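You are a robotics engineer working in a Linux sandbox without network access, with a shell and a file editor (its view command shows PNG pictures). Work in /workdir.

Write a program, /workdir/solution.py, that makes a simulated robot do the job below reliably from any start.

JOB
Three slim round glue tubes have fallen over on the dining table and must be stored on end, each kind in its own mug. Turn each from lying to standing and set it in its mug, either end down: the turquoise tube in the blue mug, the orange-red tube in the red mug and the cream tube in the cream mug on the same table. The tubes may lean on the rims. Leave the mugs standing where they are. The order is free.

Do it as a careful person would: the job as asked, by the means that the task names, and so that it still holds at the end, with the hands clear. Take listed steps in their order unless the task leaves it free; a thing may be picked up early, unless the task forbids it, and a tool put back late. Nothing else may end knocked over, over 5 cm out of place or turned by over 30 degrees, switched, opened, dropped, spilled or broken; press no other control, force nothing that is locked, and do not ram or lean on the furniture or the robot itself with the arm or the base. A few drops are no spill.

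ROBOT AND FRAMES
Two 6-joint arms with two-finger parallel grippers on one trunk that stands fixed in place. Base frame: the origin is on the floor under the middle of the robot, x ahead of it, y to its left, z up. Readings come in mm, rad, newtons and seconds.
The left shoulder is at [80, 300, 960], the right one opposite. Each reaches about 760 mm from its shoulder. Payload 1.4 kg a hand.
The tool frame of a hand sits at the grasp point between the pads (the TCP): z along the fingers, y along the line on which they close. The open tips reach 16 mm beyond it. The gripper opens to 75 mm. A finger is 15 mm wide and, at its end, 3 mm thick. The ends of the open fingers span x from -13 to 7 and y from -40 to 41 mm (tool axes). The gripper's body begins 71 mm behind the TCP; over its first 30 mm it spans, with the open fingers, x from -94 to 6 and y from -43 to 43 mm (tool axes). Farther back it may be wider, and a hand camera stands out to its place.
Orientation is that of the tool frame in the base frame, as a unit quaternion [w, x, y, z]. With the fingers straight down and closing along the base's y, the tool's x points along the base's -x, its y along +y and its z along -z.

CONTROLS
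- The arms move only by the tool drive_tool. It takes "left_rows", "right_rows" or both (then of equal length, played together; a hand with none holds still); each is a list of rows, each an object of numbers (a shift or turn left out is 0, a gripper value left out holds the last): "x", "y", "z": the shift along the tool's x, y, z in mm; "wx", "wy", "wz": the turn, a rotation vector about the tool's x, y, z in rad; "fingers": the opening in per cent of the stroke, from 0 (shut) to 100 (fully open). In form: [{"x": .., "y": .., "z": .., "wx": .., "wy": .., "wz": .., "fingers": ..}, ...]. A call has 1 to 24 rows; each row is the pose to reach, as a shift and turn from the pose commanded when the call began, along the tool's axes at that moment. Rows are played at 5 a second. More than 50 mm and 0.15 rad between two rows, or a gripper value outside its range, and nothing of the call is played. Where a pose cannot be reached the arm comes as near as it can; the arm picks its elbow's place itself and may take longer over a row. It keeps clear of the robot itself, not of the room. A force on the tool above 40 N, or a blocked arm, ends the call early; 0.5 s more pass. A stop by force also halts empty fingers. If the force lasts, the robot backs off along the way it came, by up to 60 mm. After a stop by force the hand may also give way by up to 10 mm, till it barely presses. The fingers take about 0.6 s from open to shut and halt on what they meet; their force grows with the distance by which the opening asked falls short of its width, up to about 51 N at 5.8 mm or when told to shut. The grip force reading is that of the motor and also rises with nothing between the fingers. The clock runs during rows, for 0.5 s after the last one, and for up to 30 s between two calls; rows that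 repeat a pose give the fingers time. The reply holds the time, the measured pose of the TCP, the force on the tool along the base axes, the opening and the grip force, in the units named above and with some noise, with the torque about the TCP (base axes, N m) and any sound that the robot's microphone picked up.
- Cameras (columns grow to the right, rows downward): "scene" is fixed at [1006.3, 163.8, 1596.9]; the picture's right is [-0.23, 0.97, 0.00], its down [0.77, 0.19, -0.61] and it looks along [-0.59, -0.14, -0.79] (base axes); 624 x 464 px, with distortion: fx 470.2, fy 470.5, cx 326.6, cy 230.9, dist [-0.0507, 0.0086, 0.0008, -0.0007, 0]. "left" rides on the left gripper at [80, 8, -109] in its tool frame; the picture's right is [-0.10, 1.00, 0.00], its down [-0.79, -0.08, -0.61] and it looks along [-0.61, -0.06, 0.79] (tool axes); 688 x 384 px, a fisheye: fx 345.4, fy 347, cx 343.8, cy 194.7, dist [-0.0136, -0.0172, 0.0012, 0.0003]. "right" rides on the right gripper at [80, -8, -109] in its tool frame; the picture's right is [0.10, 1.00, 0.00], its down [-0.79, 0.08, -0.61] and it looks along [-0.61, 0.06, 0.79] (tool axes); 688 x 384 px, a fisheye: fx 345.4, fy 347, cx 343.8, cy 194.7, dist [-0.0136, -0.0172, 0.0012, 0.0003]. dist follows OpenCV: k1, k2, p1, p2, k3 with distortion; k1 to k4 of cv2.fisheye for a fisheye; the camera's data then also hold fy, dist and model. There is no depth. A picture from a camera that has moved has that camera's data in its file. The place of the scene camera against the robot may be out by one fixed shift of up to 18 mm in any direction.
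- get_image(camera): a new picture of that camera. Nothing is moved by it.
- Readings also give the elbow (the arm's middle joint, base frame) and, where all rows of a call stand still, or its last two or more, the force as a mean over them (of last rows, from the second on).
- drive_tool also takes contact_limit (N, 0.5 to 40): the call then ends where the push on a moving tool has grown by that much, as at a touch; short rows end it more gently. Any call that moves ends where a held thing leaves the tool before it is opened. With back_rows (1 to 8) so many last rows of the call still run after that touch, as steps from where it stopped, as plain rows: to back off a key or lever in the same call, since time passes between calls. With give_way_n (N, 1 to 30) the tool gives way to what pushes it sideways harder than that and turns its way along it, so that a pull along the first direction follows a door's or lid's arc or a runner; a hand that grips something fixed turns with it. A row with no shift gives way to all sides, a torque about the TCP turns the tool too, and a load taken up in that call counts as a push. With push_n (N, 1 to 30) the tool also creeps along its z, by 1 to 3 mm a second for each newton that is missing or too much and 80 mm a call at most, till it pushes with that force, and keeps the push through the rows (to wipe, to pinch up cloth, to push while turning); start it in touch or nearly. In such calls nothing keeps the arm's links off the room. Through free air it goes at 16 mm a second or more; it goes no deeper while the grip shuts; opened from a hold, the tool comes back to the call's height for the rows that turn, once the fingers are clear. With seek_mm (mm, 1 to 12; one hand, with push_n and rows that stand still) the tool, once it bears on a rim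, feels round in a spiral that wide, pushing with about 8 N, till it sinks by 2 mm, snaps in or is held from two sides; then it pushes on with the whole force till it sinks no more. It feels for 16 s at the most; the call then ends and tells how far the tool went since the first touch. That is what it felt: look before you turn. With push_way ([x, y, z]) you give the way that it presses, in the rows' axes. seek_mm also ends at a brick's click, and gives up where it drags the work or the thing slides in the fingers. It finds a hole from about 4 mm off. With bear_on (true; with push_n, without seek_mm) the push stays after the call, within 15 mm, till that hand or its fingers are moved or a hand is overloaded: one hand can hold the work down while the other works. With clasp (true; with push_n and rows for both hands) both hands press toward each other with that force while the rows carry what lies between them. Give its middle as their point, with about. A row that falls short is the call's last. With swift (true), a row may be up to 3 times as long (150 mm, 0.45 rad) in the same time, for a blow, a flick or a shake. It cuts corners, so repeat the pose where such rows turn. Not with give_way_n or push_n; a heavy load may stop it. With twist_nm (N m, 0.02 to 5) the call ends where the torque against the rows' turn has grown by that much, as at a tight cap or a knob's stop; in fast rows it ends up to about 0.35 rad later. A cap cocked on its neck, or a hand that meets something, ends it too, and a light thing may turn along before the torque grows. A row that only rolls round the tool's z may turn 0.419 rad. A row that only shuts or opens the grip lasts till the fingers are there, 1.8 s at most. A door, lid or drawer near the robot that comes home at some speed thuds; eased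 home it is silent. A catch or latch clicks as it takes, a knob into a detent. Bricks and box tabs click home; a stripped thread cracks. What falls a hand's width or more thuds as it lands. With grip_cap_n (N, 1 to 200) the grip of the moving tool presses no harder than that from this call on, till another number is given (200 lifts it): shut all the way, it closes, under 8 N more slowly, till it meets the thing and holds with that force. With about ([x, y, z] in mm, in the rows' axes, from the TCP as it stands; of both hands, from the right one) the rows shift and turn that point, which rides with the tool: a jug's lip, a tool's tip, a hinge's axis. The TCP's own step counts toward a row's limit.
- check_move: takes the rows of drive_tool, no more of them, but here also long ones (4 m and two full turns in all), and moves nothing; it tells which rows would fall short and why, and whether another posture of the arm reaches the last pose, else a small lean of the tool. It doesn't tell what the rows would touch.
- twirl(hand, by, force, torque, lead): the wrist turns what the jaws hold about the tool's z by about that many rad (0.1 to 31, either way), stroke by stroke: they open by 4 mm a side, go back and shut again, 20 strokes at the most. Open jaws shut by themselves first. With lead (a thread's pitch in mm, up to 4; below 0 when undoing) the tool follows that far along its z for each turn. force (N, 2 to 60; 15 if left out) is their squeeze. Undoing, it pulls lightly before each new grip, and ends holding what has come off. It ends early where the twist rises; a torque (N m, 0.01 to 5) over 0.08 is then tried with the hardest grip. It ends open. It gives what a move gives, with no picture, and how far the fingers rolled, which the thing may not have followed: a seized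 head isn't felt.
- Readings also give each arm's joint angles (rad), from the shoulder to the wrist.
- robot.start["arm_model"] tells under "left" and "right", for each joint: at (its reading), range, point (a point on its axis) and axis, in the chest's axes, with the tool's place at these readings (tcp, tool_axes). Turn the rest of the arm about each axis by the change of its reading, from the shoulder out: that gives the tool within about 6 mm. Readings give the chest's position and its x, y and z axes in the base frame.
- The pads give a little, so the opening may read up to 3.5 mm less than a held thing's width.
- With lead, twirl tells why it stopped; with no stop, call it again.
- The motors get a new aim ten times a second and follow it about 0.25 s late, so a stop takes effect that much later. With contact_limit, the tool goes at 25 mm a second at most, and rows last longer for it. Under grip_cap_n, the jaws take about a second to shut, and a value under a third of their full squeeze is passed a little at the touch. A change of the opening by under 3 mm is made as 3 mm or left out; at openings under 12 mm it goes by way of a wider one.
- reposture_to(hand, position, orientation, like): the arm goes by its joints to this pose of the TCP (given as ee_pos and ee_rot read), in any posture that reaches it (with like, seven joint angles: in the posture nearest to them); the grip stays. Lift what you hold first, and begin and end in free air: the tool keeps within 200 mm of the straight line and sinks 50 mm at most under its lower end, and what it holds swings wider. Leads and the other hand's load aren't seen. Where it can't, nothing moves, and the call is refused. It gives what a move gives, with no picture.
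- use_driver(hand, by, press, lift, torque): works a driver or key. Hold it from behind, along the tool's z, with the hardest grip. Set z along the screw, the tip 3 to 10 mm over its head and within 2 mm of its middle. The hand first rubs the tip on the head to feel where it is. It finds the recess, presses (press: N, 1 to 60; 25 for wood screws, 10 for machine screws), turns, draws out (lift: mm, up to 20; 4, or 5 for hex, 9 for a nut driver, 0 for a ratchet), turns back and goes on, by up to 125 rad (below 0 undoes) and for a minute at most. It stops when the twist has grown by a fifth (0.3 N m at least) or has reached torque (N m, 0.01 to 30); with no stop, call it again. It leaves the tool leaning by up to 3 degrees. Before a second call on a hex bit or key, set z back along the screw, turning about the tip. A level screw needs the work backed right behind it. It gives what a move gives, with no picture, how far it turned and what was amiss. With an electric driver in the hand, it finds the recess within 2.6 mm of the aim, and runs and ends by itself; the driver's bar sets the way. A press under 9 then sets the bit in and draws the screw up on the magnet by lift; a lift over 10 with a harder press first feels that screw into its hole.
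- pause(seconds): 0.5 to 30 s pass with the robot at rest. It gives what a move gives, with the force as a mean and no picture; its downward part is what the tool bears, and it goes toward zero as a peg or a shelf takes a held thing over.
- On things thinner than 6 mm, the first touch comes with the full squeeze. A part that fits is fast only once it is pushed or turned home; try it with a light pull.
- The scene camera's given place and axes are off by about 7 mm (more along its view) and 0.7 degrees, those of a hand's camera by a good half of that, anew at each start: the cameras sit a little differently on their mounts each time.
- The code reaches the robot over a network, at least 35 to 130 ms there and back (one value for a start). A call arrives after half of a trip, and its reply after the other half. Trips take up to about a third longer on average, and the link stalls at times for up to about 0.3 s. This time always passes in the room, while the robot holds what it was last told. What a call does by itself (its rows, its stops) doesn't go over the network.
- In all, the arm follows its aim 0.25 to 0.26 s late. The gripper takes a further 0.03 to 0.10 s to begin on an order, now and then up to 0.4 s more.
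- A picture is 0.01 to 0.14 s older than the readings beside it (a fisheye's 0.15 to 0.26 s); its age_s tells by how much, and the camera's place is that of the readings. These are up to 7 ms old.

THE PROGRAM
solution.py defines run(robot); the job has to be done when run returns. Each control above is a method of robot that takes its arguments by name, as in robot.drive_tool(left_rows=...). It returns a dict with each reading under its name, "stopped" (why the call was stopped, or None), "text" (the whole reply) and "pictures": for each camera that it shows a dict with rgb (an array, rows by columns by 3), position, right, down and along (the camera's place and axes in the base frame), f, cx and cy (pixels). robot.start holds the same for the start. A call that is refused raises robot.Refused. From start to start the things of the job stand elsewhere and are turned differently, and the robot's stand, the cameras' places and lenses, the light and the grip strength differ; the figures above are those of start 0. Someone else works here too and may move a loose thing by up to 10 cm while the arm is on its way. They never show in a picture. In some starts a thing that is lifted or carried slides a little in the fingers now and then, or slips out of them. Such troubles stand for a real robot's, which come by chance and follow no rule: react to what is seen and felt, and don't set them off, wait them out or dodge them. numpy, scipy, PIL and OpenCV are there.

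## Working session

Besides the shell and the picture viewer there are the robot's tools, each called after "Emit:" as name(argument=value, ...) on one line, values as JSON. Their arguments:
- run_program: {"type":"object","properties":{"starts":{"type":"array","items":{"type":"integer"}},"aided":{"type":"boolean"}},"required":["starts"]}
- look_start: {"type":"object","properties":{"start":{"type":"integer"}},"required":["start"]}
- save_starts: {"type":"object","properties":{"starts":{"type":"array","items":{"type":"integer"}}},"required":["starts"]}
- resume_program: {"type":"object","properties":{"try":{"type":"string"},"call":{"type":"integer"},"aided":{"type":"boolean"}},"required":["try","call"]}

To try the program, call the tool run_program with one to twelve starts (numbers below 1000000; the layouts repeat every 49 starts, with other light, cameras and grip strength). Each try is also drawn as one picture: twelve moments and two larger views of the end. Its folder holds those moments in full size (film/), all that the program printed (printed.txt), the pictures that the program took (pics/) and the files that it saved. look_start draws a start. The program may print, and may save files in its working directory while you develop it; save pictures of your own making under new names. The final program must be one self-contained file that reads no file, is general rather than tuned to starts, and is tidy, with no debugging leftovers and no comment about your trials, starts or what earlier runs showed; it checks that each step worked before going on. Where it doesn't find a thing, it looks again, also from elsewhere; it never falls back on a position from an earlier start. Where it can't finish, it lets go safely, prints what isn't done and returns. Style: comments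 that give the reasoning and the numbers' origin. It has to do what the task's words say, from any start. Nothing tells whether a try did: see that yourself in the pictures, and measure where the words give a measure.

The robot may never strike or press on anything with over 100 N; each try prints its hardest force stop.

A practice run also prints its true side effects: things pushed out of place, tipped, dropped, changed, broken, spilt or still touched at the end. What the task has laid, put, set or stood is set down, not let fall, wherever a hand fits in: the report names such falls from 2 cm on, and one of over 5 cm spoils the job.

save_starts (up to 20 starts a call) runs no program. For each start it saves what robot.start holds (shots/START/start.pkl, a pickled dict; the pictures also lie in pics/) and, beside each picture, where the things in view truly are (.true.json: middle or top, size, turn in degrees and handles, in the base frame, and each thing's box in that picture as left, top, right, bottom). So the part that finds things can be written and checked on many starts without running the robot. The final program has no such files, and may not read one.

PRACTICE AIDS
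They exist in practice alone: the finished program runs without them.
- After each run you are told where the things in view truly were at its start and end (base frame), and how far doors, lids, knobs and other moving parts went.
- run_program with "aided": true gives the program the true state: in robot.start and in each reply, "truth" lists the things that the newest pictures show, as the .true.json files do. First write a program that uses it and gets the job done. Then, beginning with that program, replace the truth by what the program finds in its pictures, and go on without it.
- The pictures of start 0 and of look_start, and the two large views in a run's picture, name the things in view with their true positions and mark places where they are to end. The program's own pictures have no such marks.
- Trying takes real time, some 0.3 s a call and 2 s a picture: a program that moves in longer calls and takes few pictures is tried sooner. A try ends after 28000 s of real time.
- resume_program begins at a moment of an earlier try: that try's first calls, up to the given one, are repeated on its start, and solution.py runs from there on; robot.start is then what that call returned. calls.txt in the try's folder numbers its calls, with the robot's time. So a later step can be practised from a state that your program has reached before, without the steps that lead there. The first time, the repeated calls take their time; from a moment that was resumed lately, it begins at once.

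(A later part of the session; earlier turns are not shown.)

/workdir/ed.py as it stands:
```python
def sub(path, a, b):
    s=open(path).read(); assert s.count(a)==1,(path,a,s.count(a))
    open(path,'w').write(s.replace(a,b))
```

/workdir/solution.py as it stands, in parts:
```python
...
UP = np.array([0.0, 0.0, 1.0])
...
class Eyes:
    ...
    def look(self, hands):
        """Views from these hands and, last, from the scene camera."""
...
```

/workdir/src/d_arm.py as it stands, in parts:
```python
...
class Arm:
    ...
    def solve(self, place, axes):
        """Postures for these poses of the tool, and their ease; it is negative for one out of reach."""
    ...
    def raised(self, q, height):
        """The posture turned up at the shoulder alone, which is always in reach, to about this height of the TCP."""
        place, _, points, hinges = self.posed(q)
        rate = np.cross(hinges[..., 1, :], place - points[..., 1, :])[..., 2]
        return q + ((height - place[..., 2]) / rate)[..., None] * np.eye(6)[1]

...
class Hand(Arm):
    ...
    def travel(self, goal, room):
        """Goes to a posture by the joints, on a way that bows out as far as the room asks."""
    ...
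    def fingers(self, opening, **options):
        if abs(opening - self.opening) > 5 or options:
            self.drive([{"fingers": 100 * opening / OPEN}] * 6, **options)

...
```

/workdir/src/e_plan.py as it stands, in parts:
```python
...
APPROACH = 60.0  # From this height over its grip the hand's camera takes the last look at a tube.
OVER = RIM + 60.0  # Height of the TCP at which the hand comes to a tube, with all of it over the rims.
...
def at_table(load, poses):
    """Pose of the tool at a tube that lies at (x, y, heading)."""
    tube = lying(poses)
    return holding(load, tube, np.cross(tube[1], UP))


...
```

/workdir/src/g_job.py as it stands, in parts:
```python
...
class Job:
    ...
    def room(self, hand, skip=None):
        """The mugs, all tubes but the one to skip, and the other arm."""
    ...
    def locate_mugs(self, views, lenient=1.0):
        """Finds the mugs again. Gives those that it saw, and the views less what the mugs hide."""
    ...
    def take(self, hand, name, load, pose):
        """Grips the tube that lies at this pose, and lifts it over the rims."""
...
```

```bash
cd /workdir && sed -n 630,1075p solution.py
```

```text
JOINTS = [0, 1, 3, 4, 5, 6]  # The third of the seven readings belongs to no joint.
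OPEN, NARROW = 75.0, 54.0  # Openings in mm; the narrow one still leaves 13 mm on each side of a tube.
# The corners of the shelf that carries the arms, as the scene camera shows it.
SHELF = np.array(list(itertools.product((-82.0, 164.0), (-434.0, 434.0), (794.0, 856.0))))
# The hand as balls (x, y, z, radius; tool frame), from its given sizes and its pictures: motor, rail,
# the camera's rod and the camera.
HAND_BALLS = np.array([[-43, 0, z, 34] for z in (-190, -155, -120)]
                      + [[x, y, -85, 22] for x in (-76, -44, -12) for y in (-28, 28)]
                      + [[x, 0, -121, 12] for x in (10, 32, 54)] + [[86, 0, -119, 24]], float)
# One finger, from its tip to its broad root; y counts from its inner face.
FINGER_BALLS = np.array([[-3, 0, 7, 10], [-6, 2, -10, 12], [-10, 7, -30, 16], [-10, 12, -55, 19],
                         [-42, 10, -52, 17], [-74, 12, -65, 19]], float)


def as_balls(centres, radius):
    return np.concatenate([centres, np.full_like(centres[..., :1], radius)], -1)


def tube_balls(tube):
    centre, way = tube
    return as_balls(centre[..., None, :] + np.linspace(-61, 61, 7)[:, None] * way[..., None, :], TUBE_RADIUS)


def join(*sets):
    """Sets of balls as one, whatever leading axes each has."""
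    lead = np.broadcast_shapes(*(s.shape[:-2] for s in sets))
    return np.concatenate([np.broadcast_to(s, lead + s.shape[-2:]) for s in sets], -2)


class Room:
    """What an arm must keep clear of: the shelf, upright posts (x, y, radius, top) and balls."""

    def __init__(self, posts, balls=()):
        self.posts, self.balls = posts, balls

    def gap(self, balls, floor=0.0):
        """The least distance of these balls from any of it, and from a floor at this height."""
        x, y, z, radius = np.moveaxis(balls.astype(np.float32), -1, 0)
        gap = np.minimum(z - floor, np.maximum(x - SHELF[-1, 0], z - SHELF[-1, 2]))
        for px, py, width, top in np.float32(self.posts):
            beside, over = np.sqrt((x - px) ** 2 + (y - py) ** 2) - width, z - top
            gap = np.minimum(gap, np.where((beside > 0) & (over > 0), np.sqrt(beside ** 2 + over ** 2),
                                           np.maximum(beside, over)))
        for bx, by, bz, size in np.float32(self.balls):
            gap = np.minimum(gap, np.sqrt((x - bx) ** 2 + (y - by) ** 2 + (z - bz) ** 2) - size)
        return (gap - radius).min(-1)


class Arm:
    """The geometry of one arm, for any number of postures at once."""

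    def __init__(self, start, side):
        model, chest = start["arm_model"][side], np.array(start["chest position"])
        self.at, self.range, self.hinges, points = (np.array(model[key], float)[JOINTS]
                                                    for key in ("at", "range", "axis", "point"))
        self.hinges, self.points = unit(self.hinges), points + chest
        self.tcp = np.array(model["tcp"]) + chest
        self.tool = Rotation.from_matrix(np.transpose(model["tool_axes"])).as_matrix()
        # How the tool truly lies against its readings, as last seen: a shift and a turn in its
        # own frame. Every pose worked out here is the true one.
        self.offset, self.skew = np.zeros(3), np.eye(3)
        # The elbow stays short of straight: there the arm may flip it to the other side.
        upper, fore = unit(np.diff(self.points[1:4], axis=0))
        self.range[2, 0] = self.at[2] - np.arccos(upper @ fore) + 0.15

    def posed(self, q):
        """Place and axes of the tool, and a point on and the direction of each joint's axis."""
        spin, shift, points, hinges = np.eye(3), np.zeros(3), [], []
        for i, (point, hinge) in enumerate(zip(self.points, self.hinges)):
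            own = turn((q[..., i] - self.at[i])[..., None] * hinge)
            shift, spin = shift + rotate(spin, point - own @ point), spin @ own
            points.append(spin @ point + shift)
            hinges.append(spin @ hinge)
        place = spin @ (self.tcp + self.tool @ self.offset) + shift
        return place, spin @ self.tool @ self.skew, np.stack(points, -2), np.stack(hinges, -2)

    def distance(self, spot):
        """From the shoulder, over the ground."""
        return norm(spot[:2] - self.points[0, :2])

    def ease(self, q):
        """How far the joints are from their limits, as about the mm by which the tool could still go."""
        return (np.minimum(q - self.range[:, 0], self.range[:, 1] - q) * [150, 150, 40, 150, 150, 150]).min(-1)

    def solve(self, place, axes):
        """Postures for these poses of the tool, and their ease; it is negative for one out of reach."""
        q = np.tile(self.at, np.broadcast_shapes(place.shape[:-1], axes.shape[:-2]) + (1,))
        lever = 200.0  # mm that a rad counts for.
        for _ in range(20):
            at, own, points, hinges = self.posed(q)
            error = np.concatenate([place - at, lever / 2 * np.cross(own, axes, axis=-2).sum(-1)], -1)
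            rates = np.concatenate([np.cross(hinges, at[..., None, :] - points), lever * hinges], -1)
            step = np.linalg.solve(rates @ rates.swapaxes(-1, -2) + 100 * np.eye(6), rates @ error[..., None])[..., 0]
            step /= np.maximum(np.abs(step).max(-1, keepdims=True) / 0.5, 1)
            # The last joint may go round either way, so its limits only count in the end.
            roll = (q[..., 5] + step[..., 5] + np.pi) % (2 * np.pi) - np.pi
            q = np.clip(q + step, self.range[:, 0], self.range[:, 1])
            q[..., 5] = roll
        miss = norm(place - at) + lever * norm(norm(axes - own))
        return q, np.where(miss < 2, self.ease(q), -miss)

    def raised(self, q, height):
        """The posture turned up at the shoulder alone, which is always in reach, to about this height of the TCP."""
        place, _, points, hinges = self.posed(q)
        rate = np.cross(hinges[..., 1, :], place - points[..., 1, :])[..., 2]
        return q + ((height - place[..., 2]) / rate)[..., None] * np.eye(6)[1]

    def balls(self, q, opening, load=None):
        """The arm, its hand and the tube in it (centre and direction in the tool frame) as balls."""
        place, axes, points, _ = self.posed(q)
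        finger = FINGER_BALLS + [0, opening / 2, 0, 0]
        tube = tube_balls(load) if load else np.zeros((0, 4))
        tube[:, 3] += 0.15 * norm(tube[:, :3])  # It may swing between the pads.
        local = join(HAND_BALLS, finger, finger * [1, -1, 1, 1], tube)
        centres = place[..., None, :] + local[..., :3] @ axes.swapaxes(-1, -2)
        hand = np.concatenate([centres, np.broadcast_to(local[..., 3:], centres[..., :1].shape)], -1)
        limbs = [points[..., i, :] + share * (points[..., i + 1, :] - points[..., i, :])
                 for i in (1, 2) for share in (0.2, 0.4, 0.6, 0.8, 1.0)] + [points[..., 4, :]]
        return join(hand, as_balls(np.stack(limbs, -2), 45.0))


ROW_MM, ROW_RAD = 25.0, 0.09  # An easy pace, well within what a row may have.
TRAVEL_GAP = 30.0  # On a long way the soft arm strays by up to 12 mm, and its readings err too.


class Hand(Arm):
    """An arm as it stands, and its moves.

    The soft arm rests some way off its command. So each call's rows are steps from the
    measured pose: the sag is then much the same at both ends and drops out.
    """

    def __init__(self, robot, side):
        super().__init__(robot.start, side)
        self.robot, self.side, self.load = robot, side, None
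        self.read(robot.start)
        camera, (place, axes) = View(robot.start["pictures"][side]), self.pose
        self.mount = (camera.place - place) @ axes, axes.T @ camera.axes

    def read(self, reply):
        self.q = np.array(reply[self.side + "_joint angles"])[JOINTS]
        self.opening, self.squeeze = reply[self.side + "_opening"], reply[self.side + "_finger_force"]

    @property
    def pose(self):
        return self.posed(self.q)[:2]

    def correct(self, place, axes, keep_height=False):
        """Takes in the pose in which the tool is seen to be."""
        self.offset, self.skew = np.zeros(3), np.eye(3)
        read_place, read_axes = self.pose
        self.offset, self.skew = (place - read_place) * [1, 1, not keep_height] @ read_axes, read_axes.T @ axes

    def body(self):
        return self.balls(self.q, self.opening, self.load)

    def holds(self):
        """A held tube reads its own width, less the pads' give, and takes the squeeze."""
        return abs(self.opening - 2 * TUBE_RADIUS + 1) < 5 and self.squeeze > 5

    def drive(self, rows, **options):
        """Plays rows, and checks that they ran through and that the load is still held."""
        try:
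            reply = self.robot.drive_tool(**{self.side + "_rows": rows}, **options)
        except self.robot.Refused as refusal:
            raise Trouble(f"a move of the {self.side} hand was refused: {refusal}")
        self.read(reply)
        if self.load and not self.holds():
            self.load = None
            raise Slip(f"the tube has left the {self.side} hand")
        if reply["stopped"]:
            raise Trouble(f"the {self.side} hand was stopped: {reply['stopped']}")

    def follow(self, places, axes):
        """Moves the tool through close-set poses, the first of which is about where it is."""
        spins = Rotation.from_matrix(axes)
        steps = np.maximum(norm(np.diff(places, axis=0)) / ROW_MM, (spins[1:] * spins[:-1].inv()).magnitude() / ROW_RAD)
        way = np.concatenate([[0], np.cumsum(steps)])
        chosen = np.searchsorted(way, np.linspace(0, way[-1], int(way[-1]) + 2)[1:] - 1e-9)
        last = 0
        for part in np.array_split(chosen, len(chosen) // 14 + 1):
            place, own = self.pose
            behind = places[last] - place
            if norm(behind) > 40:
                raise Trouble(f"the {self.side} hand does not follow")
            shifts = places[part] - place - np.linspace(1, 0, len(part) + 1)[1:, None] * behind
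            read, last = own @ self.skew.T, part[-1]
            rows = np.hstack([shifts @ read, turn_between(own, axes[part]) @ read])
            self.drive([dict(zip(("x", "y", "z", "wx", "wy", "wz"), row)) for row in rows.tolist()])

    def slide(self, place, axes=None):
        """Moves the tool in a straight line, and tells by how much it fell short."""
        start, own = self.pose
        share = np.linspace(0, 1, 100)[:, None]
        spin = np.zeros(3) if axes is None else turn_between(own, axes)
        self.follow(start + share * (place - start), turn(share * spin) @ own)
        return place - self.pose[0]

    def settle(self, place, axes=None):
        """Makes up, in free air, what friction has held back."""
        for _ in range(2):
            if norm(place - self.pose[0]) > 2.5:
                self.slide(place, axes)

    def travel(self, goal, room):
        """Goes to a posture by the joints, on a way that bows out as far as the room asks."""
        def ways(bows, count=21):
            share = np.linspace(0, 1, count)[:, None]
            return self.q + share * (goal - self.q) + np.sin(np.pi * share) * bows[..., None, :]

        def gaps(q):
            return room.gap(self.balls(q, self.opening, self.load), RIM)

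        def score(bows):
            q = ways(bows)
            tight = np.maximum(wanted - gaps(q), 0)
            strained = np.maximum(np.minimum(self.ease(ways(np.zeros(6))), 25) - self.ease(q), 0)
            return -(tight ** 2 + 4 * strained ** 2).mean(-1) - 10 * (bows ** 2).sum(-1)

        bow = np.zeros(6)
        direct = gaps(ways(bow))
        # Near an end that is itself tight, no more room can be asked than it has.
        length = norm(goal - self.q) * np.linspace(0, 300, len(direct))
        wanted = np.minimum(np.minimum(direct[0] + length / 2, direct[-1] + length[::-1] / 2), TRAVEL_GAP)
        if (direct < wanted - 3).any():
            bow, _ = climb(score, bow, [0.2] * 6, 10, 80)
            if (gaps(ways(bow)) < np.minimum(wanted - 5, 10)).any():
                raise Trouble(f"the {self.side} hand has no clear way")
        self.follow(*self.posed(ways(bow, 300))[:2])
        if norm(self.posed(goal)[0] - self.pose[0]) > 40:
            raise Trouble(f"the {self.side} hand did not get where it was sent")

    def touch_down(self, place, axes, beyond):
        """Lowers the tool till it is borne up, at about this place or at most so far beyond it.

        The arm gives about 2 mm to a newton, so a touch shows as steps that it doesn't make.
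        But friction too swallows up to 25 mm when the joints turn about: the higher up the
        tool stands still, the more of such steps it takes to be believed.
        """
        height, missed = self.pose[0][2] - place[2], 0.0
        while height > -beyond and missed < np.clip(3 + 1.5 * height, 3, 32):
            step = np.clip(0.6 * height, 5, 25)
            short = -self.slide(place + (height - step) * UP, axes)[2]
            height, missed = height - step + short, missed + short if short > 0.5 * step else 0.0
        if height > 14:  # More than the heights can be in error.
            raise Trouble(f"something is in the way of the {self.side} hand")

    def rise(self):
        """Brings the hand and its load over the rims: straight up as far as it reaches, then from the shoulder."""
        body = self.body()
        lack = RIM + 20 - (body[:, 2] - body[:, 3]).min()
        if lack > 10:
            place, axes = self.pose
            # What lies close in front of the shelf is drawn away from it on the way up.
            away = np.clip(SHELF[-1, 0] + 30 - (body[:, 0] - body[:, 3])[body[:, 2] < RIM].min(initial=999), 0, 25)
            places = place + np.linspace(0, 1, 12)[:, None] * [away, 0, lack]
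            ease = self.solve(places, axes)[1]
            last = max(np.flatnonzero((ease > 12) | (places[:, 2] < place[2] + 45)))
            self.slide(places[last])
            if last < len(places) - 1:
                self.swing(self.raised(self.q, place[2] + lack))

    def swing(self, goal):
        """Goes straight to a nearby posture by the joints."""
        self.follow(*self.posed(np.linspace(self.q, goal, 200))[:2])

    def fingers(self, opening, **options):
        if abs(opening - self.opening) > 5 or options:
            self.drive([{"fingers": 100 * opening / OPEN}] * 6, **options)

    def let_go(self, opening):
        """Opens so far, rises, and opens fully once it is clear."""
        self.load = None
        self.fingers(opening)
        self.rise()
        self.fingers(OPEN)

    def set_down(self):
        """The last resort: lowers the load from where it is till something bears it, and lets go."""
        (place, axes), (centre, way) = self.pose, self.load
        lowest = (place + axes @ centre)[2] - abs(axes @ way)[2] * TUBE_LENGTH / 2 - TUBE_RADIUS
        with contextlib.suppress(Trouble):
            self.touch_down(place - (lowest - TABLE) * UP, axes, 25)
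        with contextlib.suppress(Trouble):
            self.let_go(NARROW)


# Planning grips and postures
# ---------------------------

# A grip is the tube as the tool sees it: its centre, and its direction from the end that is to
# be on top. The long part lies on the camera's side, so that it hangs straight down once
# the wrist has pitched up. A hand that leans back as it grips still points down a little then.
LEAN_BACK = np.radians(np.arange(-10, 31, 5))
# 85 mm of the tube go into the mug; gripped 30 mm from its top, the fingers stay 25 mm over the rim.
INSET = 30.0
APPROACH = 60.0  # From this height over its grip the hand's camera takes the last look at a tube.
OVER = RIM + 60.0  # Height of the TCP at which the hand comes to a tube, with all of it over the rims.
HOVER = RIM + 30.0 - MUG_FLOOR  # How far over its seat the tube waits: its foot 30 mm over the rim.
# Room to spare in mm, to things and to the joints' limits. The balls that stand for the hand
# are some mm too stout, so where nothing better is to be had, even a little less than none will do.
AMPLE, ENOUGH, TIGHTEST = 20.0, 2.0, -8.0


def grip(lean, inset):
    """The grip of a hand that leans back so far and takes the tube so far from its top."""
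    way = np.stack([np.cos(lean), np.zeros_like(lean), np.sin(lean)], -1)
    # With the fingertips on the table, the tube's axis lies 3 mm beyond the TCP.
    return (TUBE_LENGTH / 2 - inset)[..., None] * way + 3 * np.cross(way, [0, 1, 0]), way


def holding(load, tube, side):
    """Pose of the tool that has its load just so, and closes along side."""
    axes = frame(tube[1], side) @ frame(load[1], np.array([0.0, 1.0, 0.0])).swapaxes(-1, -2)
    return tube[0] - rotate(axes, load[0]), axes


def at_table(load, poses):
    """Pose of the tool at a tube that lies at (x, y, heading)."""
    tube = lying(poses)
    return holding(load, tube, np.cross(tube[1], UP))


def at_mug(load, middle, bearing, lean):
    """Poses of the tool with the tube seated in the mug and hovering over it.

    The hand points along bearing. The foot may lean away from it, which saves reach, or towards it,
    which lifts the wrist; it then enters at the middle of the rim and drifts off by half the lean,
    to keep clear of both walls.
    """
    out = heading(bearing)
    way = np.sin(lean)[..., None] * out - np.cos(lean)[..., None] * UP
    drift = np.tan(lean)[..., None] * out * (RIM - MUG_FLOOR) / 2
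    seat = MUG_FLOOR + TUBE_RADIUS * np.abs(np.sin(lean))[..., None]
    foot = np.append(middle[:2], 0) + seat * UP
    place, axes = holding(load, (foot - TUBE_LENGTH / 2 * way, way), np.cross(UP, out))
    return place + drift, place + HOVER * UP, axes


def rate_table(hand, load, poses, room, opening=NARROW):
    """Room to spare for taking up or laying down a tube there."""
    place, axes = at_table(load, poses)
    (low, low_ease), (high, high_ease) = (hand.solve(place + rise * UP, axes) for rise in (0, APPROACH))
    top = hand.raised(high, OVER)
    gaps = [room.gap(hand.balls(q, opening)) for q in (low, high, top)]
    return np.minimum(np.min([low_ease, high_ease, hand.ease(top)] + gaps, 0), AMPLE)


def plan_seat(hand, load, middle, room, stay=0.0):
    """Room to spare, bearing and lean of the best way to stand the load in a mug.

    Of equal ways it likes those that are upright and point straight out from the shoulder;
    with stay, also those near the present posture.
    """
    offset, lean = np.radians(pairs(np.arange(-60, 61, 10), np.arange(-10, 16, 5)))
    bearing = np.arctan2(*(middle[:2] - hand.points[0, :2])[::-1]) + offset
    seated, hovering, axes = at_mug([part[..., None, :] for part in load], middle, bearing, lean)
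    (low, low_ease), (high, high_ease) = (hand.solve(place, axes) for place in (seated, hovering))
    gaps = [room.gap(hand.balls(q, OPEN), TABLE) for q in (low, (low + high) / 2, high)]
    # A leaning tube leaves less play in the mug.
    play = (MUG_BORE - TUBE_RADIUS / np.cos(lean) - np.abs(np.tan(lean)) * (RIM - MUG_FLOOR) / 2) * 1.2
    spare = np.minimum(np.min([low_ease, high_ease] + gaps, 0), np.minimum(play, AMPLE))
    best = (spare - 2 * np.abs(offset) - 10 * np.abs(lean) - stay * norm(high - hand.q)).argmax(-1)
    return np.take_along_axis(spare, best[..., None], -1)[..., 0], bearing[best], lean[best]


def plan_grip(hand, poses, middle, room):
    """For a tube at each of these poses: room to spare all through its job, its heading and the lean back."""
    loads = grip(LEAN_BACK, np.array(INSET))
    seat = plan_seat(hand, loads, middle, room)[0]
    ways = poses[:, None, None] + np.array([0, np.pi])[:, None, None] * [0, 0, 1]
    table = rate_table(hand, loads, ways, room)
    spare = np.minimum(table, seat).reshape(len(poses), -1)
    # Of equal grips it likes a lean of 15 degrees, which keeps the wrist well over the mugs.
    liking = 0.1 * (table + seat) - 2 * np.abs(LEAN_BACK - np.radians(15))
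    best = (spare + liking.reshape(spare.shape)).argmax(1)
    end, lean = np.unravel_index(best, table.shape[1:])
    return spare[np.arange(len(poses)), best], poses[:, 2] + np.pi * end, LEAN_BACK[lean]


def free_poses(hands, pose, room, bare):
    """Poses near this one at which a tube can be laid: as it lies, or pointing at a shoulder.

    Bare holds points that are known to be on the table; so is then all between them.
    """
    spots = grid(20, pose, 250)
    angles = [np.full(len(spots), pose[2])] + [np.arctan2(*(spots - h.points[0, :2]).T[::-1]) for h in hands]
    poses = np.vstack([np.column_stack([spots, angle]) for angle in angles])
    centre, way = lying(poses)
    # The ends may jut out, but the middle must be well borne and have room to roll a little.
    corners = np.array([centre + along * way + across * np.cross(UP, way)
                        for along in (-45, 45) for across in (-25, 25)])
    on_table = (Delaunay(bare).find_simplex(corners[..., :2]) >= 0).all(0)
    return poses[on_table & (room.gap(tube_balls((centre, way))) > AMPLE)]


def plan_shift(hands, rooms, handicaps, pose, middle, bare):
    """How to lay a tube where it can be gripped for its mug: room to spare, hand, grip, from and to."""
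    table = Room(rooms[0].posts)
    goals = free_poses(hands, pose, table, bare)
    if not len(goals):
        return None
    later = np.max([plan_grip(hand, goals, middle, table)[0] for hand in hands], 0)
    order = np.argsort(0.02 * norm(goals[:, :2] - pose[:2]) - later)[:20]
    goals, later = np.vstack([goals[order], goals[order] + [0, 0, np.pi]]), np.tile(later[order], 2)
    lean, inset = pairs(np.radians(np.arange(-20, 31, 10)), np.linspace(20, 130, 7))
    loads, plans = grip(lean, inset), []
    for hand, room, handicap in zip(hands, rooms, handicaps):
        there = np.minimum(rate_table(hand, loads, goals[:, None], room), later[:, None])
        for start in (pose, pose + [0, 0, np.pi]):
            spare = np.minimum(there, rate_table(hand, loads, start, room)) - handicap
            # Of equal plans it likes a short way, little turning, and an upright grip at the middle.
            liking = (spare - 0.02 * norm(goals[:, None, :2] - pose[:2]) - 0.05 * np.abs(inset - 75)
                      - 3 * np.abs(lean) + np.cos(goals[:, 2:] - start[2]))
            i, k = np.unravel_index(liking.argmax(), liking.shape)
            plans.append((liking[i, k], spare[i, k], hand, (loads[0][k], loads[1][k]), start, goals[i]))
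    return max(plans, key=lambda plan: plan[0])[1:]


def plan_watch(hand, spot, room, views):
    """A free posture from which the hand's camera sees this spot well, and otherwise than these views do."""
    # The spot is to show midway between the fingertips and the picture's top, 7 and 32 degrees over its middle.
    aim = hand.mount[1] @ unit(np.array([0, -0.3, 1]))

    def lack(value, least):
        return np.maximum(least - value, 0)

    def score(q):
        place, axes = hand.posed(q)[:2]
        ray = spot - place - rotate(axes, hand.mount[0])
        sight = spot - np.linspace(0.15, 0.9, 6)[:, None] * ray[:, None]
        apart = np.min([norm(unit(ray) - unit(spot - view.place)) for view in views], 0)
        # Each fault is divided by what may pass. From 40 cm and 45 degrees, held level, the camera
        # sees into a mug, the tube over it, and enough of the cloth.
        faults = [norm(unit(ray) - rotate(axes, aim)) / 0.06, (norm(ray) - 400) / 100,
                  (unit(ray)[:, 2] + 0.7) / 0.11, axes[:, 2, 1] / 0.35, norm(q - hand.q) / 2,
                  lack(apart, 0.7) / 0.15, lack(room.gap(as_balls(sight, 15)), 0) / 15,
                  lack(room.gap(hand.balls(q, OPEN), RIM), 60) / 8, lack(hand.ease(q), AMPLE) / 5]
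        return -np.square(faults).sum(0)

    return climb(score, hand.q, [0.5, 0.4, 0.4, 0.5, 0.5, 0.5], 16, 200)[0]


# Looking
# -------
```

```bash
cd /workdir && sed -n 1075,1473p solution.py
```

```text
# -------


def gripper_solids(opening):
    """Corners of the fingers and the rail in the tool frame, 4 mm too wide for the camera's loose seat."""
    tip = list(itertools.product((-17, 11), (-4, 7), (20,)))
    root = list(itertools.product((-96, 12), (-4, 31), (-51, -75)))
    finger = np.array(tip + root) + [0, opening / 2, 0]
    return [finger, finger * [1, -1, 1], np.array(list(itertools.product((-98, 10), (-60, 60), (-67, -95))))]


class Eyes:
    """Takes pictures and puts them all into one frame.

    A hand's camera is some degrees off its readings and the scene camera some mm. But all of
    them see the same flat, patterned cloth: the first three pictures together set the scene
    camera right, and each later picture of a hand is matched with that first scene picture.
    """

    def __init__(self, robot, hands):
        self.robot, self.hands = robot, hands
        self.scene_change, self.reference = np.zeros(6), None
        self.cloth = np.zeros((0, 2))  # Spots at which two cameras have seen the flat cloth.

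    def shoot(self, camera):
        return View(self.robot.get_image(camera=camera)["pictures"][camera])

    def hide_robot(self, view, hands):
        for hand in hands:
            balls = hand.balls(hand.q, hand.opening)
            view.hide_balls(balls[:, :3], balls[:, 3] + 4)
        return view

    def from_scene(self):
        view = self.shoot("scene").moved(self.scene_change)
        view.hide_solid(SHELF)
        return self.hide_robot(view, self.hands)

    def from_hand(self, hand):
        view, (place, axes) = self.shoot(hand.side), hand.pose
        view.pivot, view.place, view.axes = place, place + axes @ hand.mount[0], axes @ hand.mount[1]
        for corners in gripper_solids(hand.opening):
            view.hide_solid(place + corners @ axes.T)
        return self.hide_robot(view, [other for other in self.hands if other is not hand])

    def look(self, hands):
        """Views from these hands and, last, from the scene camera."""
        # A hand's picture is a quarter of a second old, so the arms rest first.
        reply = self.robot.pause(seconds=0.5)
        for hand in self.hands:
            hand.read(reply)
        views, scene = [self.from_hand(hand) for hand in hands], self.from_scene()
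        if self.reference is None:
            self.scene_change, changes, spots = align(scene, views, scene_too=True, reaches=(70, 24, 8))
            self.reference = scene = scene.moved(self.scene_change)
            scene.pattern, scene.white = pattern_map(scene), cloth_white(scene)
        else:
            _, changes, spots = align(self.reference, views)
        self.cloth = np.vstack([self.cloth] + spots)
        scene.develop(carried_white(self.reference, scene))
        for i, (hand, change) in enumerate(zip(hands, changes)):
            if change is not None:
                views[i] = views[i].moved(change)
                # A hand that points down reads its height truly; what is off there is its camera's seat.
                hand.correct(views[i].pivot, views[i].axes @ hand.mount[1].T, keep_height=True)
            views[i].develop(carried_white(self.reference, views[i]))
        return views + [scene]


# The job
# -------

ARMS_APART = np.array([0, 0, 0, 35.0])  # The robot lets its arms come no nearer than this.
GOOD = 12.0  # With less room to spare than this, a tube is first laid where it is easier to take.
GRIP = 30.0  # Newtons: holds a tube by its end, and is well under the fingers' full squeeze.
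MOVED = 130.0  # Someone may move a thing by 10 cm; this far from its old place it is looked for.
SURE_MUG, SURE_TUBE = 0.27, 0.42  # Scores that the cloth and the room don't reach by chance.


class Job:
    """What is known of the table, and the steps that are done on it."""

    def __init__(self, robot):
        self.hands = [Hand(robot, "left"), Hand(robot, "right")]
        self.eyes = Eyes(robot, self.hands)
        self.mugs = {}  # Name: x, y and the heading of the handle.
        self.tubes = {}  # Name: x, y and heading of those that lie on the table.
        self.last_at = {}  # Name: where each tube lay last.
        self.released, self.stored = set(), set()  # Tubes let go in their mugs, and those seen there.
        self.shifts = collections.Counter()  # How often each tube has been laid elsewhere.
        self.attempt, self.setbacks = None, collections.Counter()  # By tube and hand.
        self.held = None  # The name of the tube that was gripped last.
        self.trodden = np.zeros((0, 2))  # Where tubes have lain.

    def other(self, hand):
        return self.hands[hand is self.hands[0]]

    def room(self, hand, skip=None):
        """The mugs, all tubes but the one to skip, and the other arm."""
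        posts = []
        for tube, mug in MUG_OF.items():
            if mug in self.mugs:
                x, y, angle = self.mugs[mug]
                posts.append([x, y, MUG_RADIUS, RIM])
                if np.isnan(angle):
                    posts.append([x, y, MUG_HANDLE, RIM - 8])
                else:
                    posts += [[x + r * np.cos(angle), y + r * np.sin(angle), 12, RIM - 8] for r in (50, 66)]
                if tube in self.released:
                    # Leaning as far as it can, the tube's top reaches 55 mm from the middle.
                    posts.append([x, y, 55, MUG_FLOOR + TUBE_LENGTH])
            if tube in self.tubes and tube != skip:
                posts += [[x, y, r, z + r] for x, y, z, r in tube_balls(lying(self.tubes[tube]))]
        return Room(posts, self.other(hand).body() + ARMS_APART)

    def bare(self):
        """Points that span free table: the mugs, the tubes' places, and the flat cloth seen about those."""
        cloth = self.eyes.cloth
        close = norm(cloth[:, None] - self.trodden).min(1) < 110
        return np.vstack([self.trodden, cloth[close]] + [mug[:2] for mug in self.mugs.values()])

    def park(self, hands):
        """Takes hands back and to the side, where they hide nothing and their cameras see the table."""
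        for hand in hands:
            hand.rise()
        for hand in sorted(hands, key=lambda h: -h.pose[0][2]):
            out = heading(np.radians(-45.0 if hand.side == "left" else 45.0))
            axes = frame(-unit(out + 0.5 * UP), np.cross(UP, out))
            goal = hand.solve(np.array([340, 0.93 * hand.points[0, 1], 1000]), axes)[0]
            if norm(goal - hand.q) > 0.15:
                hand.travel(goal, self.room(hand))

    def watch(self, hand, spot, views, busy=np.zeros((0, 4))):
        """Points a free hand's camera at a spot from a new side, out of the way of the busy balls."""
        # It also keeps out of the scene camera's line of sight, though by 20 mm less than from things.
        sight = spot + np.arange(150, 450, 50)[:, None] * unit(self.eyes.reference.place - spot)
        room = self.room(hand)
        wider = Room(room.posts, join(room.balls, busy + ARMS_APART, as_balls(sight, -20)))
        hand.travel(plan_watch(hand, spot, wider, views), room)

    def locate_mugs(self, views, lenient=1.0):
        """Finds the mugs again. Gives those that it saw, and the views less what the mugs hide."""
        seen, past = set(), [copy.copy(view) for view in views]
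        for name in MUG_OF.values():
            known = self.mugs.get(name)
            middle = refind(find_mug, views, name, known, lenient * SURE_MUG, None if known is None else MOVED)
            if middle is not None:
                seen.add(name)
                same = known is not None and norm(middle - known[:2]) < 15 and np.isfinite(known[2])
                self.mugs[name] = np.append(middle, known[2] if same else find_handle(views, name, middle))
        for view, middle in itertools.product(past, self.mugs.values()):
            view.hide_mug(middle)
        return seen, past

    def locate_tube(self, views, name, lenient):
        """Whether the tube is seen, lying on the table or standing in its mug."""
        def stands():
            if MUG_OF[name] not in self.mugs:
                return False
            score, twice = find_standing(views, name, self.mugs[MUG_OF[name]], lenient)
            # Once it has been seen there from two sides, one picture will do.
            return score > 0.25 * lenient and (twice or name in self.stored)

        if name not in self.released or not stands():
            table = [copy.copy(view) for view in views]
            if name in self.released:
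                # From one side alone, a tube in its mug can pass for one that lies behind it.
                for view in table:
                    view.hide_balls(at_height(self.mugs[MUG_OF[name]][None], RIM + 20), np.array([55.0]))
            pose = refind(find_lying, table, name, self.last_at.get(name), lenient * SURE_TUBE)
            if pose is not None:
                self.tubes[name] = self.last_at[name] = pose
                self.trodden = np.vstack([self.trodden, tube_balls(lying(pose))[::3, :2]])
                self.released.discard(name)
                self.stored.discard(name)
                return True
            if not stands():
                return False
        self.tubes.pop(name, None)
        self.released.add(name)
        self.stored.add(name)
        return True

    def survey(self):
        """Finds all things afresh; for one that doesn't show, each hand in turn looks from elsewhere."""
        self.park(self.hands)
        views, missing = self.eyes.look(self.hands), list(MUG_OF)
        for attempt in range(5):
            lenient = 1 - 0.04 * attempt  # The more pictures agree, the less each has to show.
            past = self.locate_mugs(views, lenient)[1]
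            missing = [name for name in missing
                       if not self.locate_tube(past, name, lenient) or MUG_OF[name] not in self.mugs]
            if not missing or attempt == 4:
                break
            name = missing[0]
            if name in self.released:
                spot = at_height(self.mugs[MUG_OF[name]], RIM)
            elif name in self.last_at and MUG_OF[name] in self.mugs:
                spot = at_height(self.last_at[name], TABLE)
            else:
                spot = np.array([(400, 650)[attempt // 2], 0, TABLE])
            hand = sorted(self.hands, key=lambda h: h.distance(spot))[attempt % 2]
            with contextlib.suppress(Trouble):  # Then the next look is from another side.
                self.watch(hand, spot, views)
            views += self.eyes.look([hand])[:1]
            self.park([hand])
        for name in missing:
            self.stored.discard(name)
            if MUG_OF[name] in self.mugs:
                self.tubes.pop(name, None)

    def opening_at(self, hand, load, pose, name):
        """Fully open where there is room for that, else narrow; a mug may also have been put right in the way."""
        wide, narrow = (rate_table(hand, load, pose, self.room(hand, name), opening) for opening in (OPEN, NARROW))
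        if narrow < TIGHTEST - 4:
            raise Trouble(f"there is no room for the {hand.side} hand at the {name}")
        return OPEN if wide >= min(narrow, AMPLE) - 3 else NARROW

    def come_over(self, hand, load, pose):
        """Brings a hand, above the rims, over where it is to grip or lay a tube, and gives the views from there."""
        place, axes = at_table(load, pose)
        hand.travel(hand.raised(hand.solve(place + APPROACH * UP, axes)[0], OVER), self.room(hand))
        return self.locate_mugs(self.eyes.look([hand]))[1]

    def come_near(self, hand, load, pose, name):
        """Lowers it from there to just over the tubes, and tells how wide the fingers may stand at the table."""
        opening = self.opening_at(hand, load, pose, name)
        if not hand.load:
            hand.fingers(opening)
        place, axes = at_table(load, pose)
        hand.swing(hand.solve(place + APPROACH * UP, axes)[0])
        return opening

    def take(self, hand, name, load, pose):
        """Grips the tube that lies at this pose, and lifts it over the rims."""
        self.come_over(hand, load, pose)
        self.come_near(hand, load, pose, name)
        # The last look is the hand's own, so what is off in its readings drops out. It has only one
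        # end in sight, and searches widely: a tube moved along itself half fits its old place too.
        now, score = find_lying(self.locate_mugs(self.eyes.look([hand]))[1], name, pose, MOVED)
        if score < 0.6 * SURE_TUBE:
            raise Trouble(f"the {name} is not to be seen under the hand")
        now[2] -= np.pi * np.round((now[2] - pose[2]) / np.pi)
        self.last_at[name] = now
        if norm((now - pose) * [1, 1, 100]) > 25:
            raise Trouble(f"the {name} is not where it was")
        hand.fingers(self.opening_at(hand, load, now, name))
        hand.touch_down(*at_table(load, now), 8)
        hand.fingers(0, grip_cap_n=GRIP)
        if not hand.holds():
            raise Trouble(f"the fingers did not close on the {name}")
        # The fingers have drawn the tube into their middle.
        (place, axes), (centre, way) = hand.pose, lying(now)
        hand.load = (centre - place) @ axes * [1, 0, 1], unit(way @ axes * [1, 0, 1])
        self.held = name
        del self.tubes[name]
        hand.rise()

    def lay(self, hand, pose):
        """Lays the held tube on the table."""
        self.come_over(hand, hand.load, pose)
        opening = self.come_near(hand, hand.load, pose, self.held)
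        hand.touch_down(*at_table(hand.load, pose), 12)
        self.tubes[self.held] = self.last_at[self.held] = pose
        hand.let_go(opening)

    def sight_load(self, hand, name):
        """Measures the held tube and its mug in the same pictures, from two sides."""
        watcher, views = self.other(hand), []
        for attempt in range(3):
            (place, axes), (centre, way) = hand.pose, hand.load
            foot = place + axes @ (centre + TUBE_LENGTH / 2 * way)
            if attempt:
                self.watch(watcher, foot, views)
            views = views[:-1] + self.eyes.look([watcher])
            lenient = 1 - 0.2 * attempt  # The more pictures agree, the less each has to show.
            seen, past = self.locate_mugs(views, (2 + lenient) / 3)
            found = find_held(past, name, foot, axes @ way, lenient)
            if found and MUG_OF[name] in seen:
                break
        else:
            raise Trouble(f"the {name} can't be made out over its mug")
        # A turn about the closing line is the tube's, between the pads; all else is the hand's.
        foot, down = found
        swung = unit(down @ axes * [1, 0, 1])
        hand.load = turn(np.cross(way, swung)) @ centre, swung
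        axes = turn(np.cross(axes @ swung, down)) @ axes
        hand.correct(foot - axes @ (hand.load[0] + TUBE_LENGTH / 2 * swung), axes)

    def stand(self, hand, name):
        """Turns the held tube upright over its mug, centres it there by sight, and sets it down."""
        mug = MUG_OF[name]
        for sightings in range(8):
            room, middle = self.room(hand), self.mugs[mug]
            spare, bearing, lean = plan_seat(hand, hand.load, middle, room, stay=5.0 * bool(sightings))
            if spare < -5:
                raise Trouble(f"the {mug} can't be reached with this grip")
            seated, hovering, axes = at_mug(hand.load, middle, bearing, lean)
            (place, own), foot = hand.pose, hand.load[0] + TUBE_LENGTH / 2 * hand.load[1]
            # The mouth leaves 21 mm of play all round.
            miss = norm((hovering + axes @ foot - place - own @ foot) * [1, 1, 0.35])
            if sightings and miss < 5 + 0.7 * sightings and norm(turn_between(own, axes)) < 0.1:
                break
            goal = hand.solve(hovering, axes)[0]
            if sightings:
                hand.travel(goal, room)
                hand.settle(hovering, axes)
            else:
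                # Until it is measured, the tube may hang 35 mm lower than it should.
                hand.travel(hand.raised(goal, hovering[2] + 35), room)
            self.sight_load(hand, name)
        else:
            raise Trouble(f"the {name} could not be centred over its mug")
        hand.touch_down(seated, axes, 12)
        self.locate_mugs(self.eyes.look([self.other(hand)]))
        if norm(self.mugs[mug][:2] - middle[:2]) > 25:
            raise Trouble(f"the {mug} has been moved from under the {name}")
        self.released.add(name)
        hand.let_go(OPEN)

    def store(self, hand, name, lean, pose):
        """Sets the free hand to watch the mug, then takes the tube and stands it there."""
        load, middle = grip(lean, np.array(INSET)), self.mugs[MUG_OF[name]]
        _, bearing, tilt = plan_seat(hand, load, middle, Room(self.room(hand, name).posts))
        seated, hovering, axes = at_mug(load, middle, bearing, tilt)
        place, own = at_table(load, pose)
        q = hand.solve(np.array([place, place + 130 * UP, hovering, seated]), np.array([own, own, axes, axes]))[0]
        busy = hand.balls(np.vstack([q, (q[1] + q[2]) / 2]), OPEN).reshape(-1, 4)
        bulk = busy[busy[:, 3] > 18]  # The small balls add nothing to the room that the arm needs.
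        self.watch(self.other(hand), at_height(middle, RIM + 20), [self.eyes.reference], bulk)
        self.take(hand, name, load, pose)
        self.stand(hand, name)

    def advance(self, name, least):
        """Stores a tube, or lays it where it can be taken for that; False if neither leaves so much room to spare."""
        pose, middle = self.tubes[name], self.mugs[MUG_OF[name]]
        rooms = [self.room(hand, name) for hand in self.hands]
        # What has gone wrong twice is made to look worse, so that another way gets its turn.
        handicaps = [9.0 * max(self.setbacks[name, hand.side] - 1, 0) for hand in self.hands]
        plans = []
        for hand, room, handicap in zip(self.hands, rooms, handicaps):
            # The other arm is no hindrance here: it goes out of the way first.
            spare, angle, lean = np.ravel(plan_grip(hand, pose[None], middle, Room(room.posts)))
            plans.append((spare - handicap, hand, angle, lean))
        spare, hand, angle, lean = max(plans, key=lambda plan: plan[0] - 0.01 * plan[1].distance(middle))
        if spare < (GOOD if self.shifts[name] < 2 else least):
            shift = plan_shift(self.hands, rooms, handicaps, pose, middle, self.bare())
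            if shift and shift[0] > max(spare + 4, least):
                _, hand, load, start, goal = shift
                self.attempt = name, hand.side
                self.take(hand, name, load, start)
                self.lay(hand, goal)
                self.shifts[name] += 1
                return True
        if spare >= least:
            self.attempt = name, hand.side
            self.store(hand, name, lean, np.append(pose[:2], angle))
        return spare >= least

    def step(self):
        """Gets on with one tube. False if nothing can be done."""
        # The farthest mug first: then no hand has to reach past a standing tube.
        names = sorted((name for name in self.tubes if MUG_OF[name] in self.mugs),
                       key=lambda name: -min(hand.distance(self.mugs[MUG_OF[name]]) for hand in self.hands))
        return any(self.advance(name, least) for least in (ENOUGH, TIGHTEST) for name in names)

    def clear_hands(self):
        """After trouble: a tube that is still held is laid down near where it was, and the fingers open."""
        for hand in self.hands:
            if hand.load:
                hand.rise()
                self.park([self.other(hand)])
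                room, source = self.room(hand), self.last_at[self.held]
                goals = np.vstack([source, free_poses(self.hands, source, room, self.bare())])
                goals = np.vstack([goals, goals + [0, 0, np.pi]])
                liking = rate_table(hand, hand.load, goals, room) - 0.05 * norm(goals[:, :2] - source[:2])
                self.lay(hand, goals[liking.argmax()])
            elif hand.opening < OPEN - 5:
                hand.let_go(NARROW)


def run(robot):
    job = Job(robot)
    # Three tubes take four to seven turns. The others are for trouble, and the last three only clear up and look.
    for turns_left in range(24, -1, -1):
        try:
            job.clear_hands()
            job.survey()
            if turns_left < 3 or not job.step():
                break
        except Trouble as trouble:
            print(f"Trouble: {trouble}.")
            job.setbacks[job.attempt] += not isinstance(trouble, Slip)
    for hand in job.hands:
        if hand.load:
            hand.set_down()
    for name, mug in MUG_OF.items():
        if name not in job.stored:
            print(f"Not done: the {name} was not seen to stand in the {mug}.")
```

```bash
cd /workdir && cat ed.py && python - <<'E'
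from ed import sub
sub('src/g_job.py','''        """Brings a hand, above the rims, over where it is to grip or lay a tube, and gives the views from there."""
        place, axes = at_table(load, pose)
        hand.travel(hand.raised(hand.solve(place + APPROACH * UP, axes)[0], OVER), self.room(hand))
        return self.locate_mugs(self.eyes.look([hand]))[1]
''','''        """Brings a hand, above the rims, over where it is to grip or lay a tube, and checks on the mugs."""
        place, axes = at_table(load, pose)
        hand.travel(hand.raised(hand.solve(place + APPROACH * UP, axes)[0], OVER), self.room(hand))
        self.locate_mugs(self.eyes.look([hand]))
''')
sub('src/g_job.py','''    # Three tubes take four to seven turns. The others are for trouble, and the last three only clear up and look.
''','''    # A tube needs one turn, or up to three if it has to be laid elsewhere first. The other turns are
    # for trouble, and the last three only clear up and look.
''')
sub('src/e_plan.py','''    # The spot is to show midway between the fingertips and the picture's top, 7 and 32 degrees over its middle.
''','''    # The spot is to show between the fingertips and the picture's top, 7 and 32 degrees over its middle.
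''')
sub('src/d_arm.py','''    def fingers(self, opening, **options):
''','''    def fingers(self, opening, **options):
        """Sets the opening in mm; six rows give the jaws the second that they take."""
''')
E
./build.sh && awk 'length>120' solution.py | wc -l && python -m pyflakes solution.py 2>/dev/null; cp solution.py final_candidate_v1.py; md5sum solution.py
```

```text
def sub(path, a, b):
    s=open(path).read(); assert s.count(a)==1,(path,a,s.count(a))
    open(path,'w').write(s.replace(a,b))
0
d5c47f97d9f217eb3567748cf168e9eb  solution.py
```

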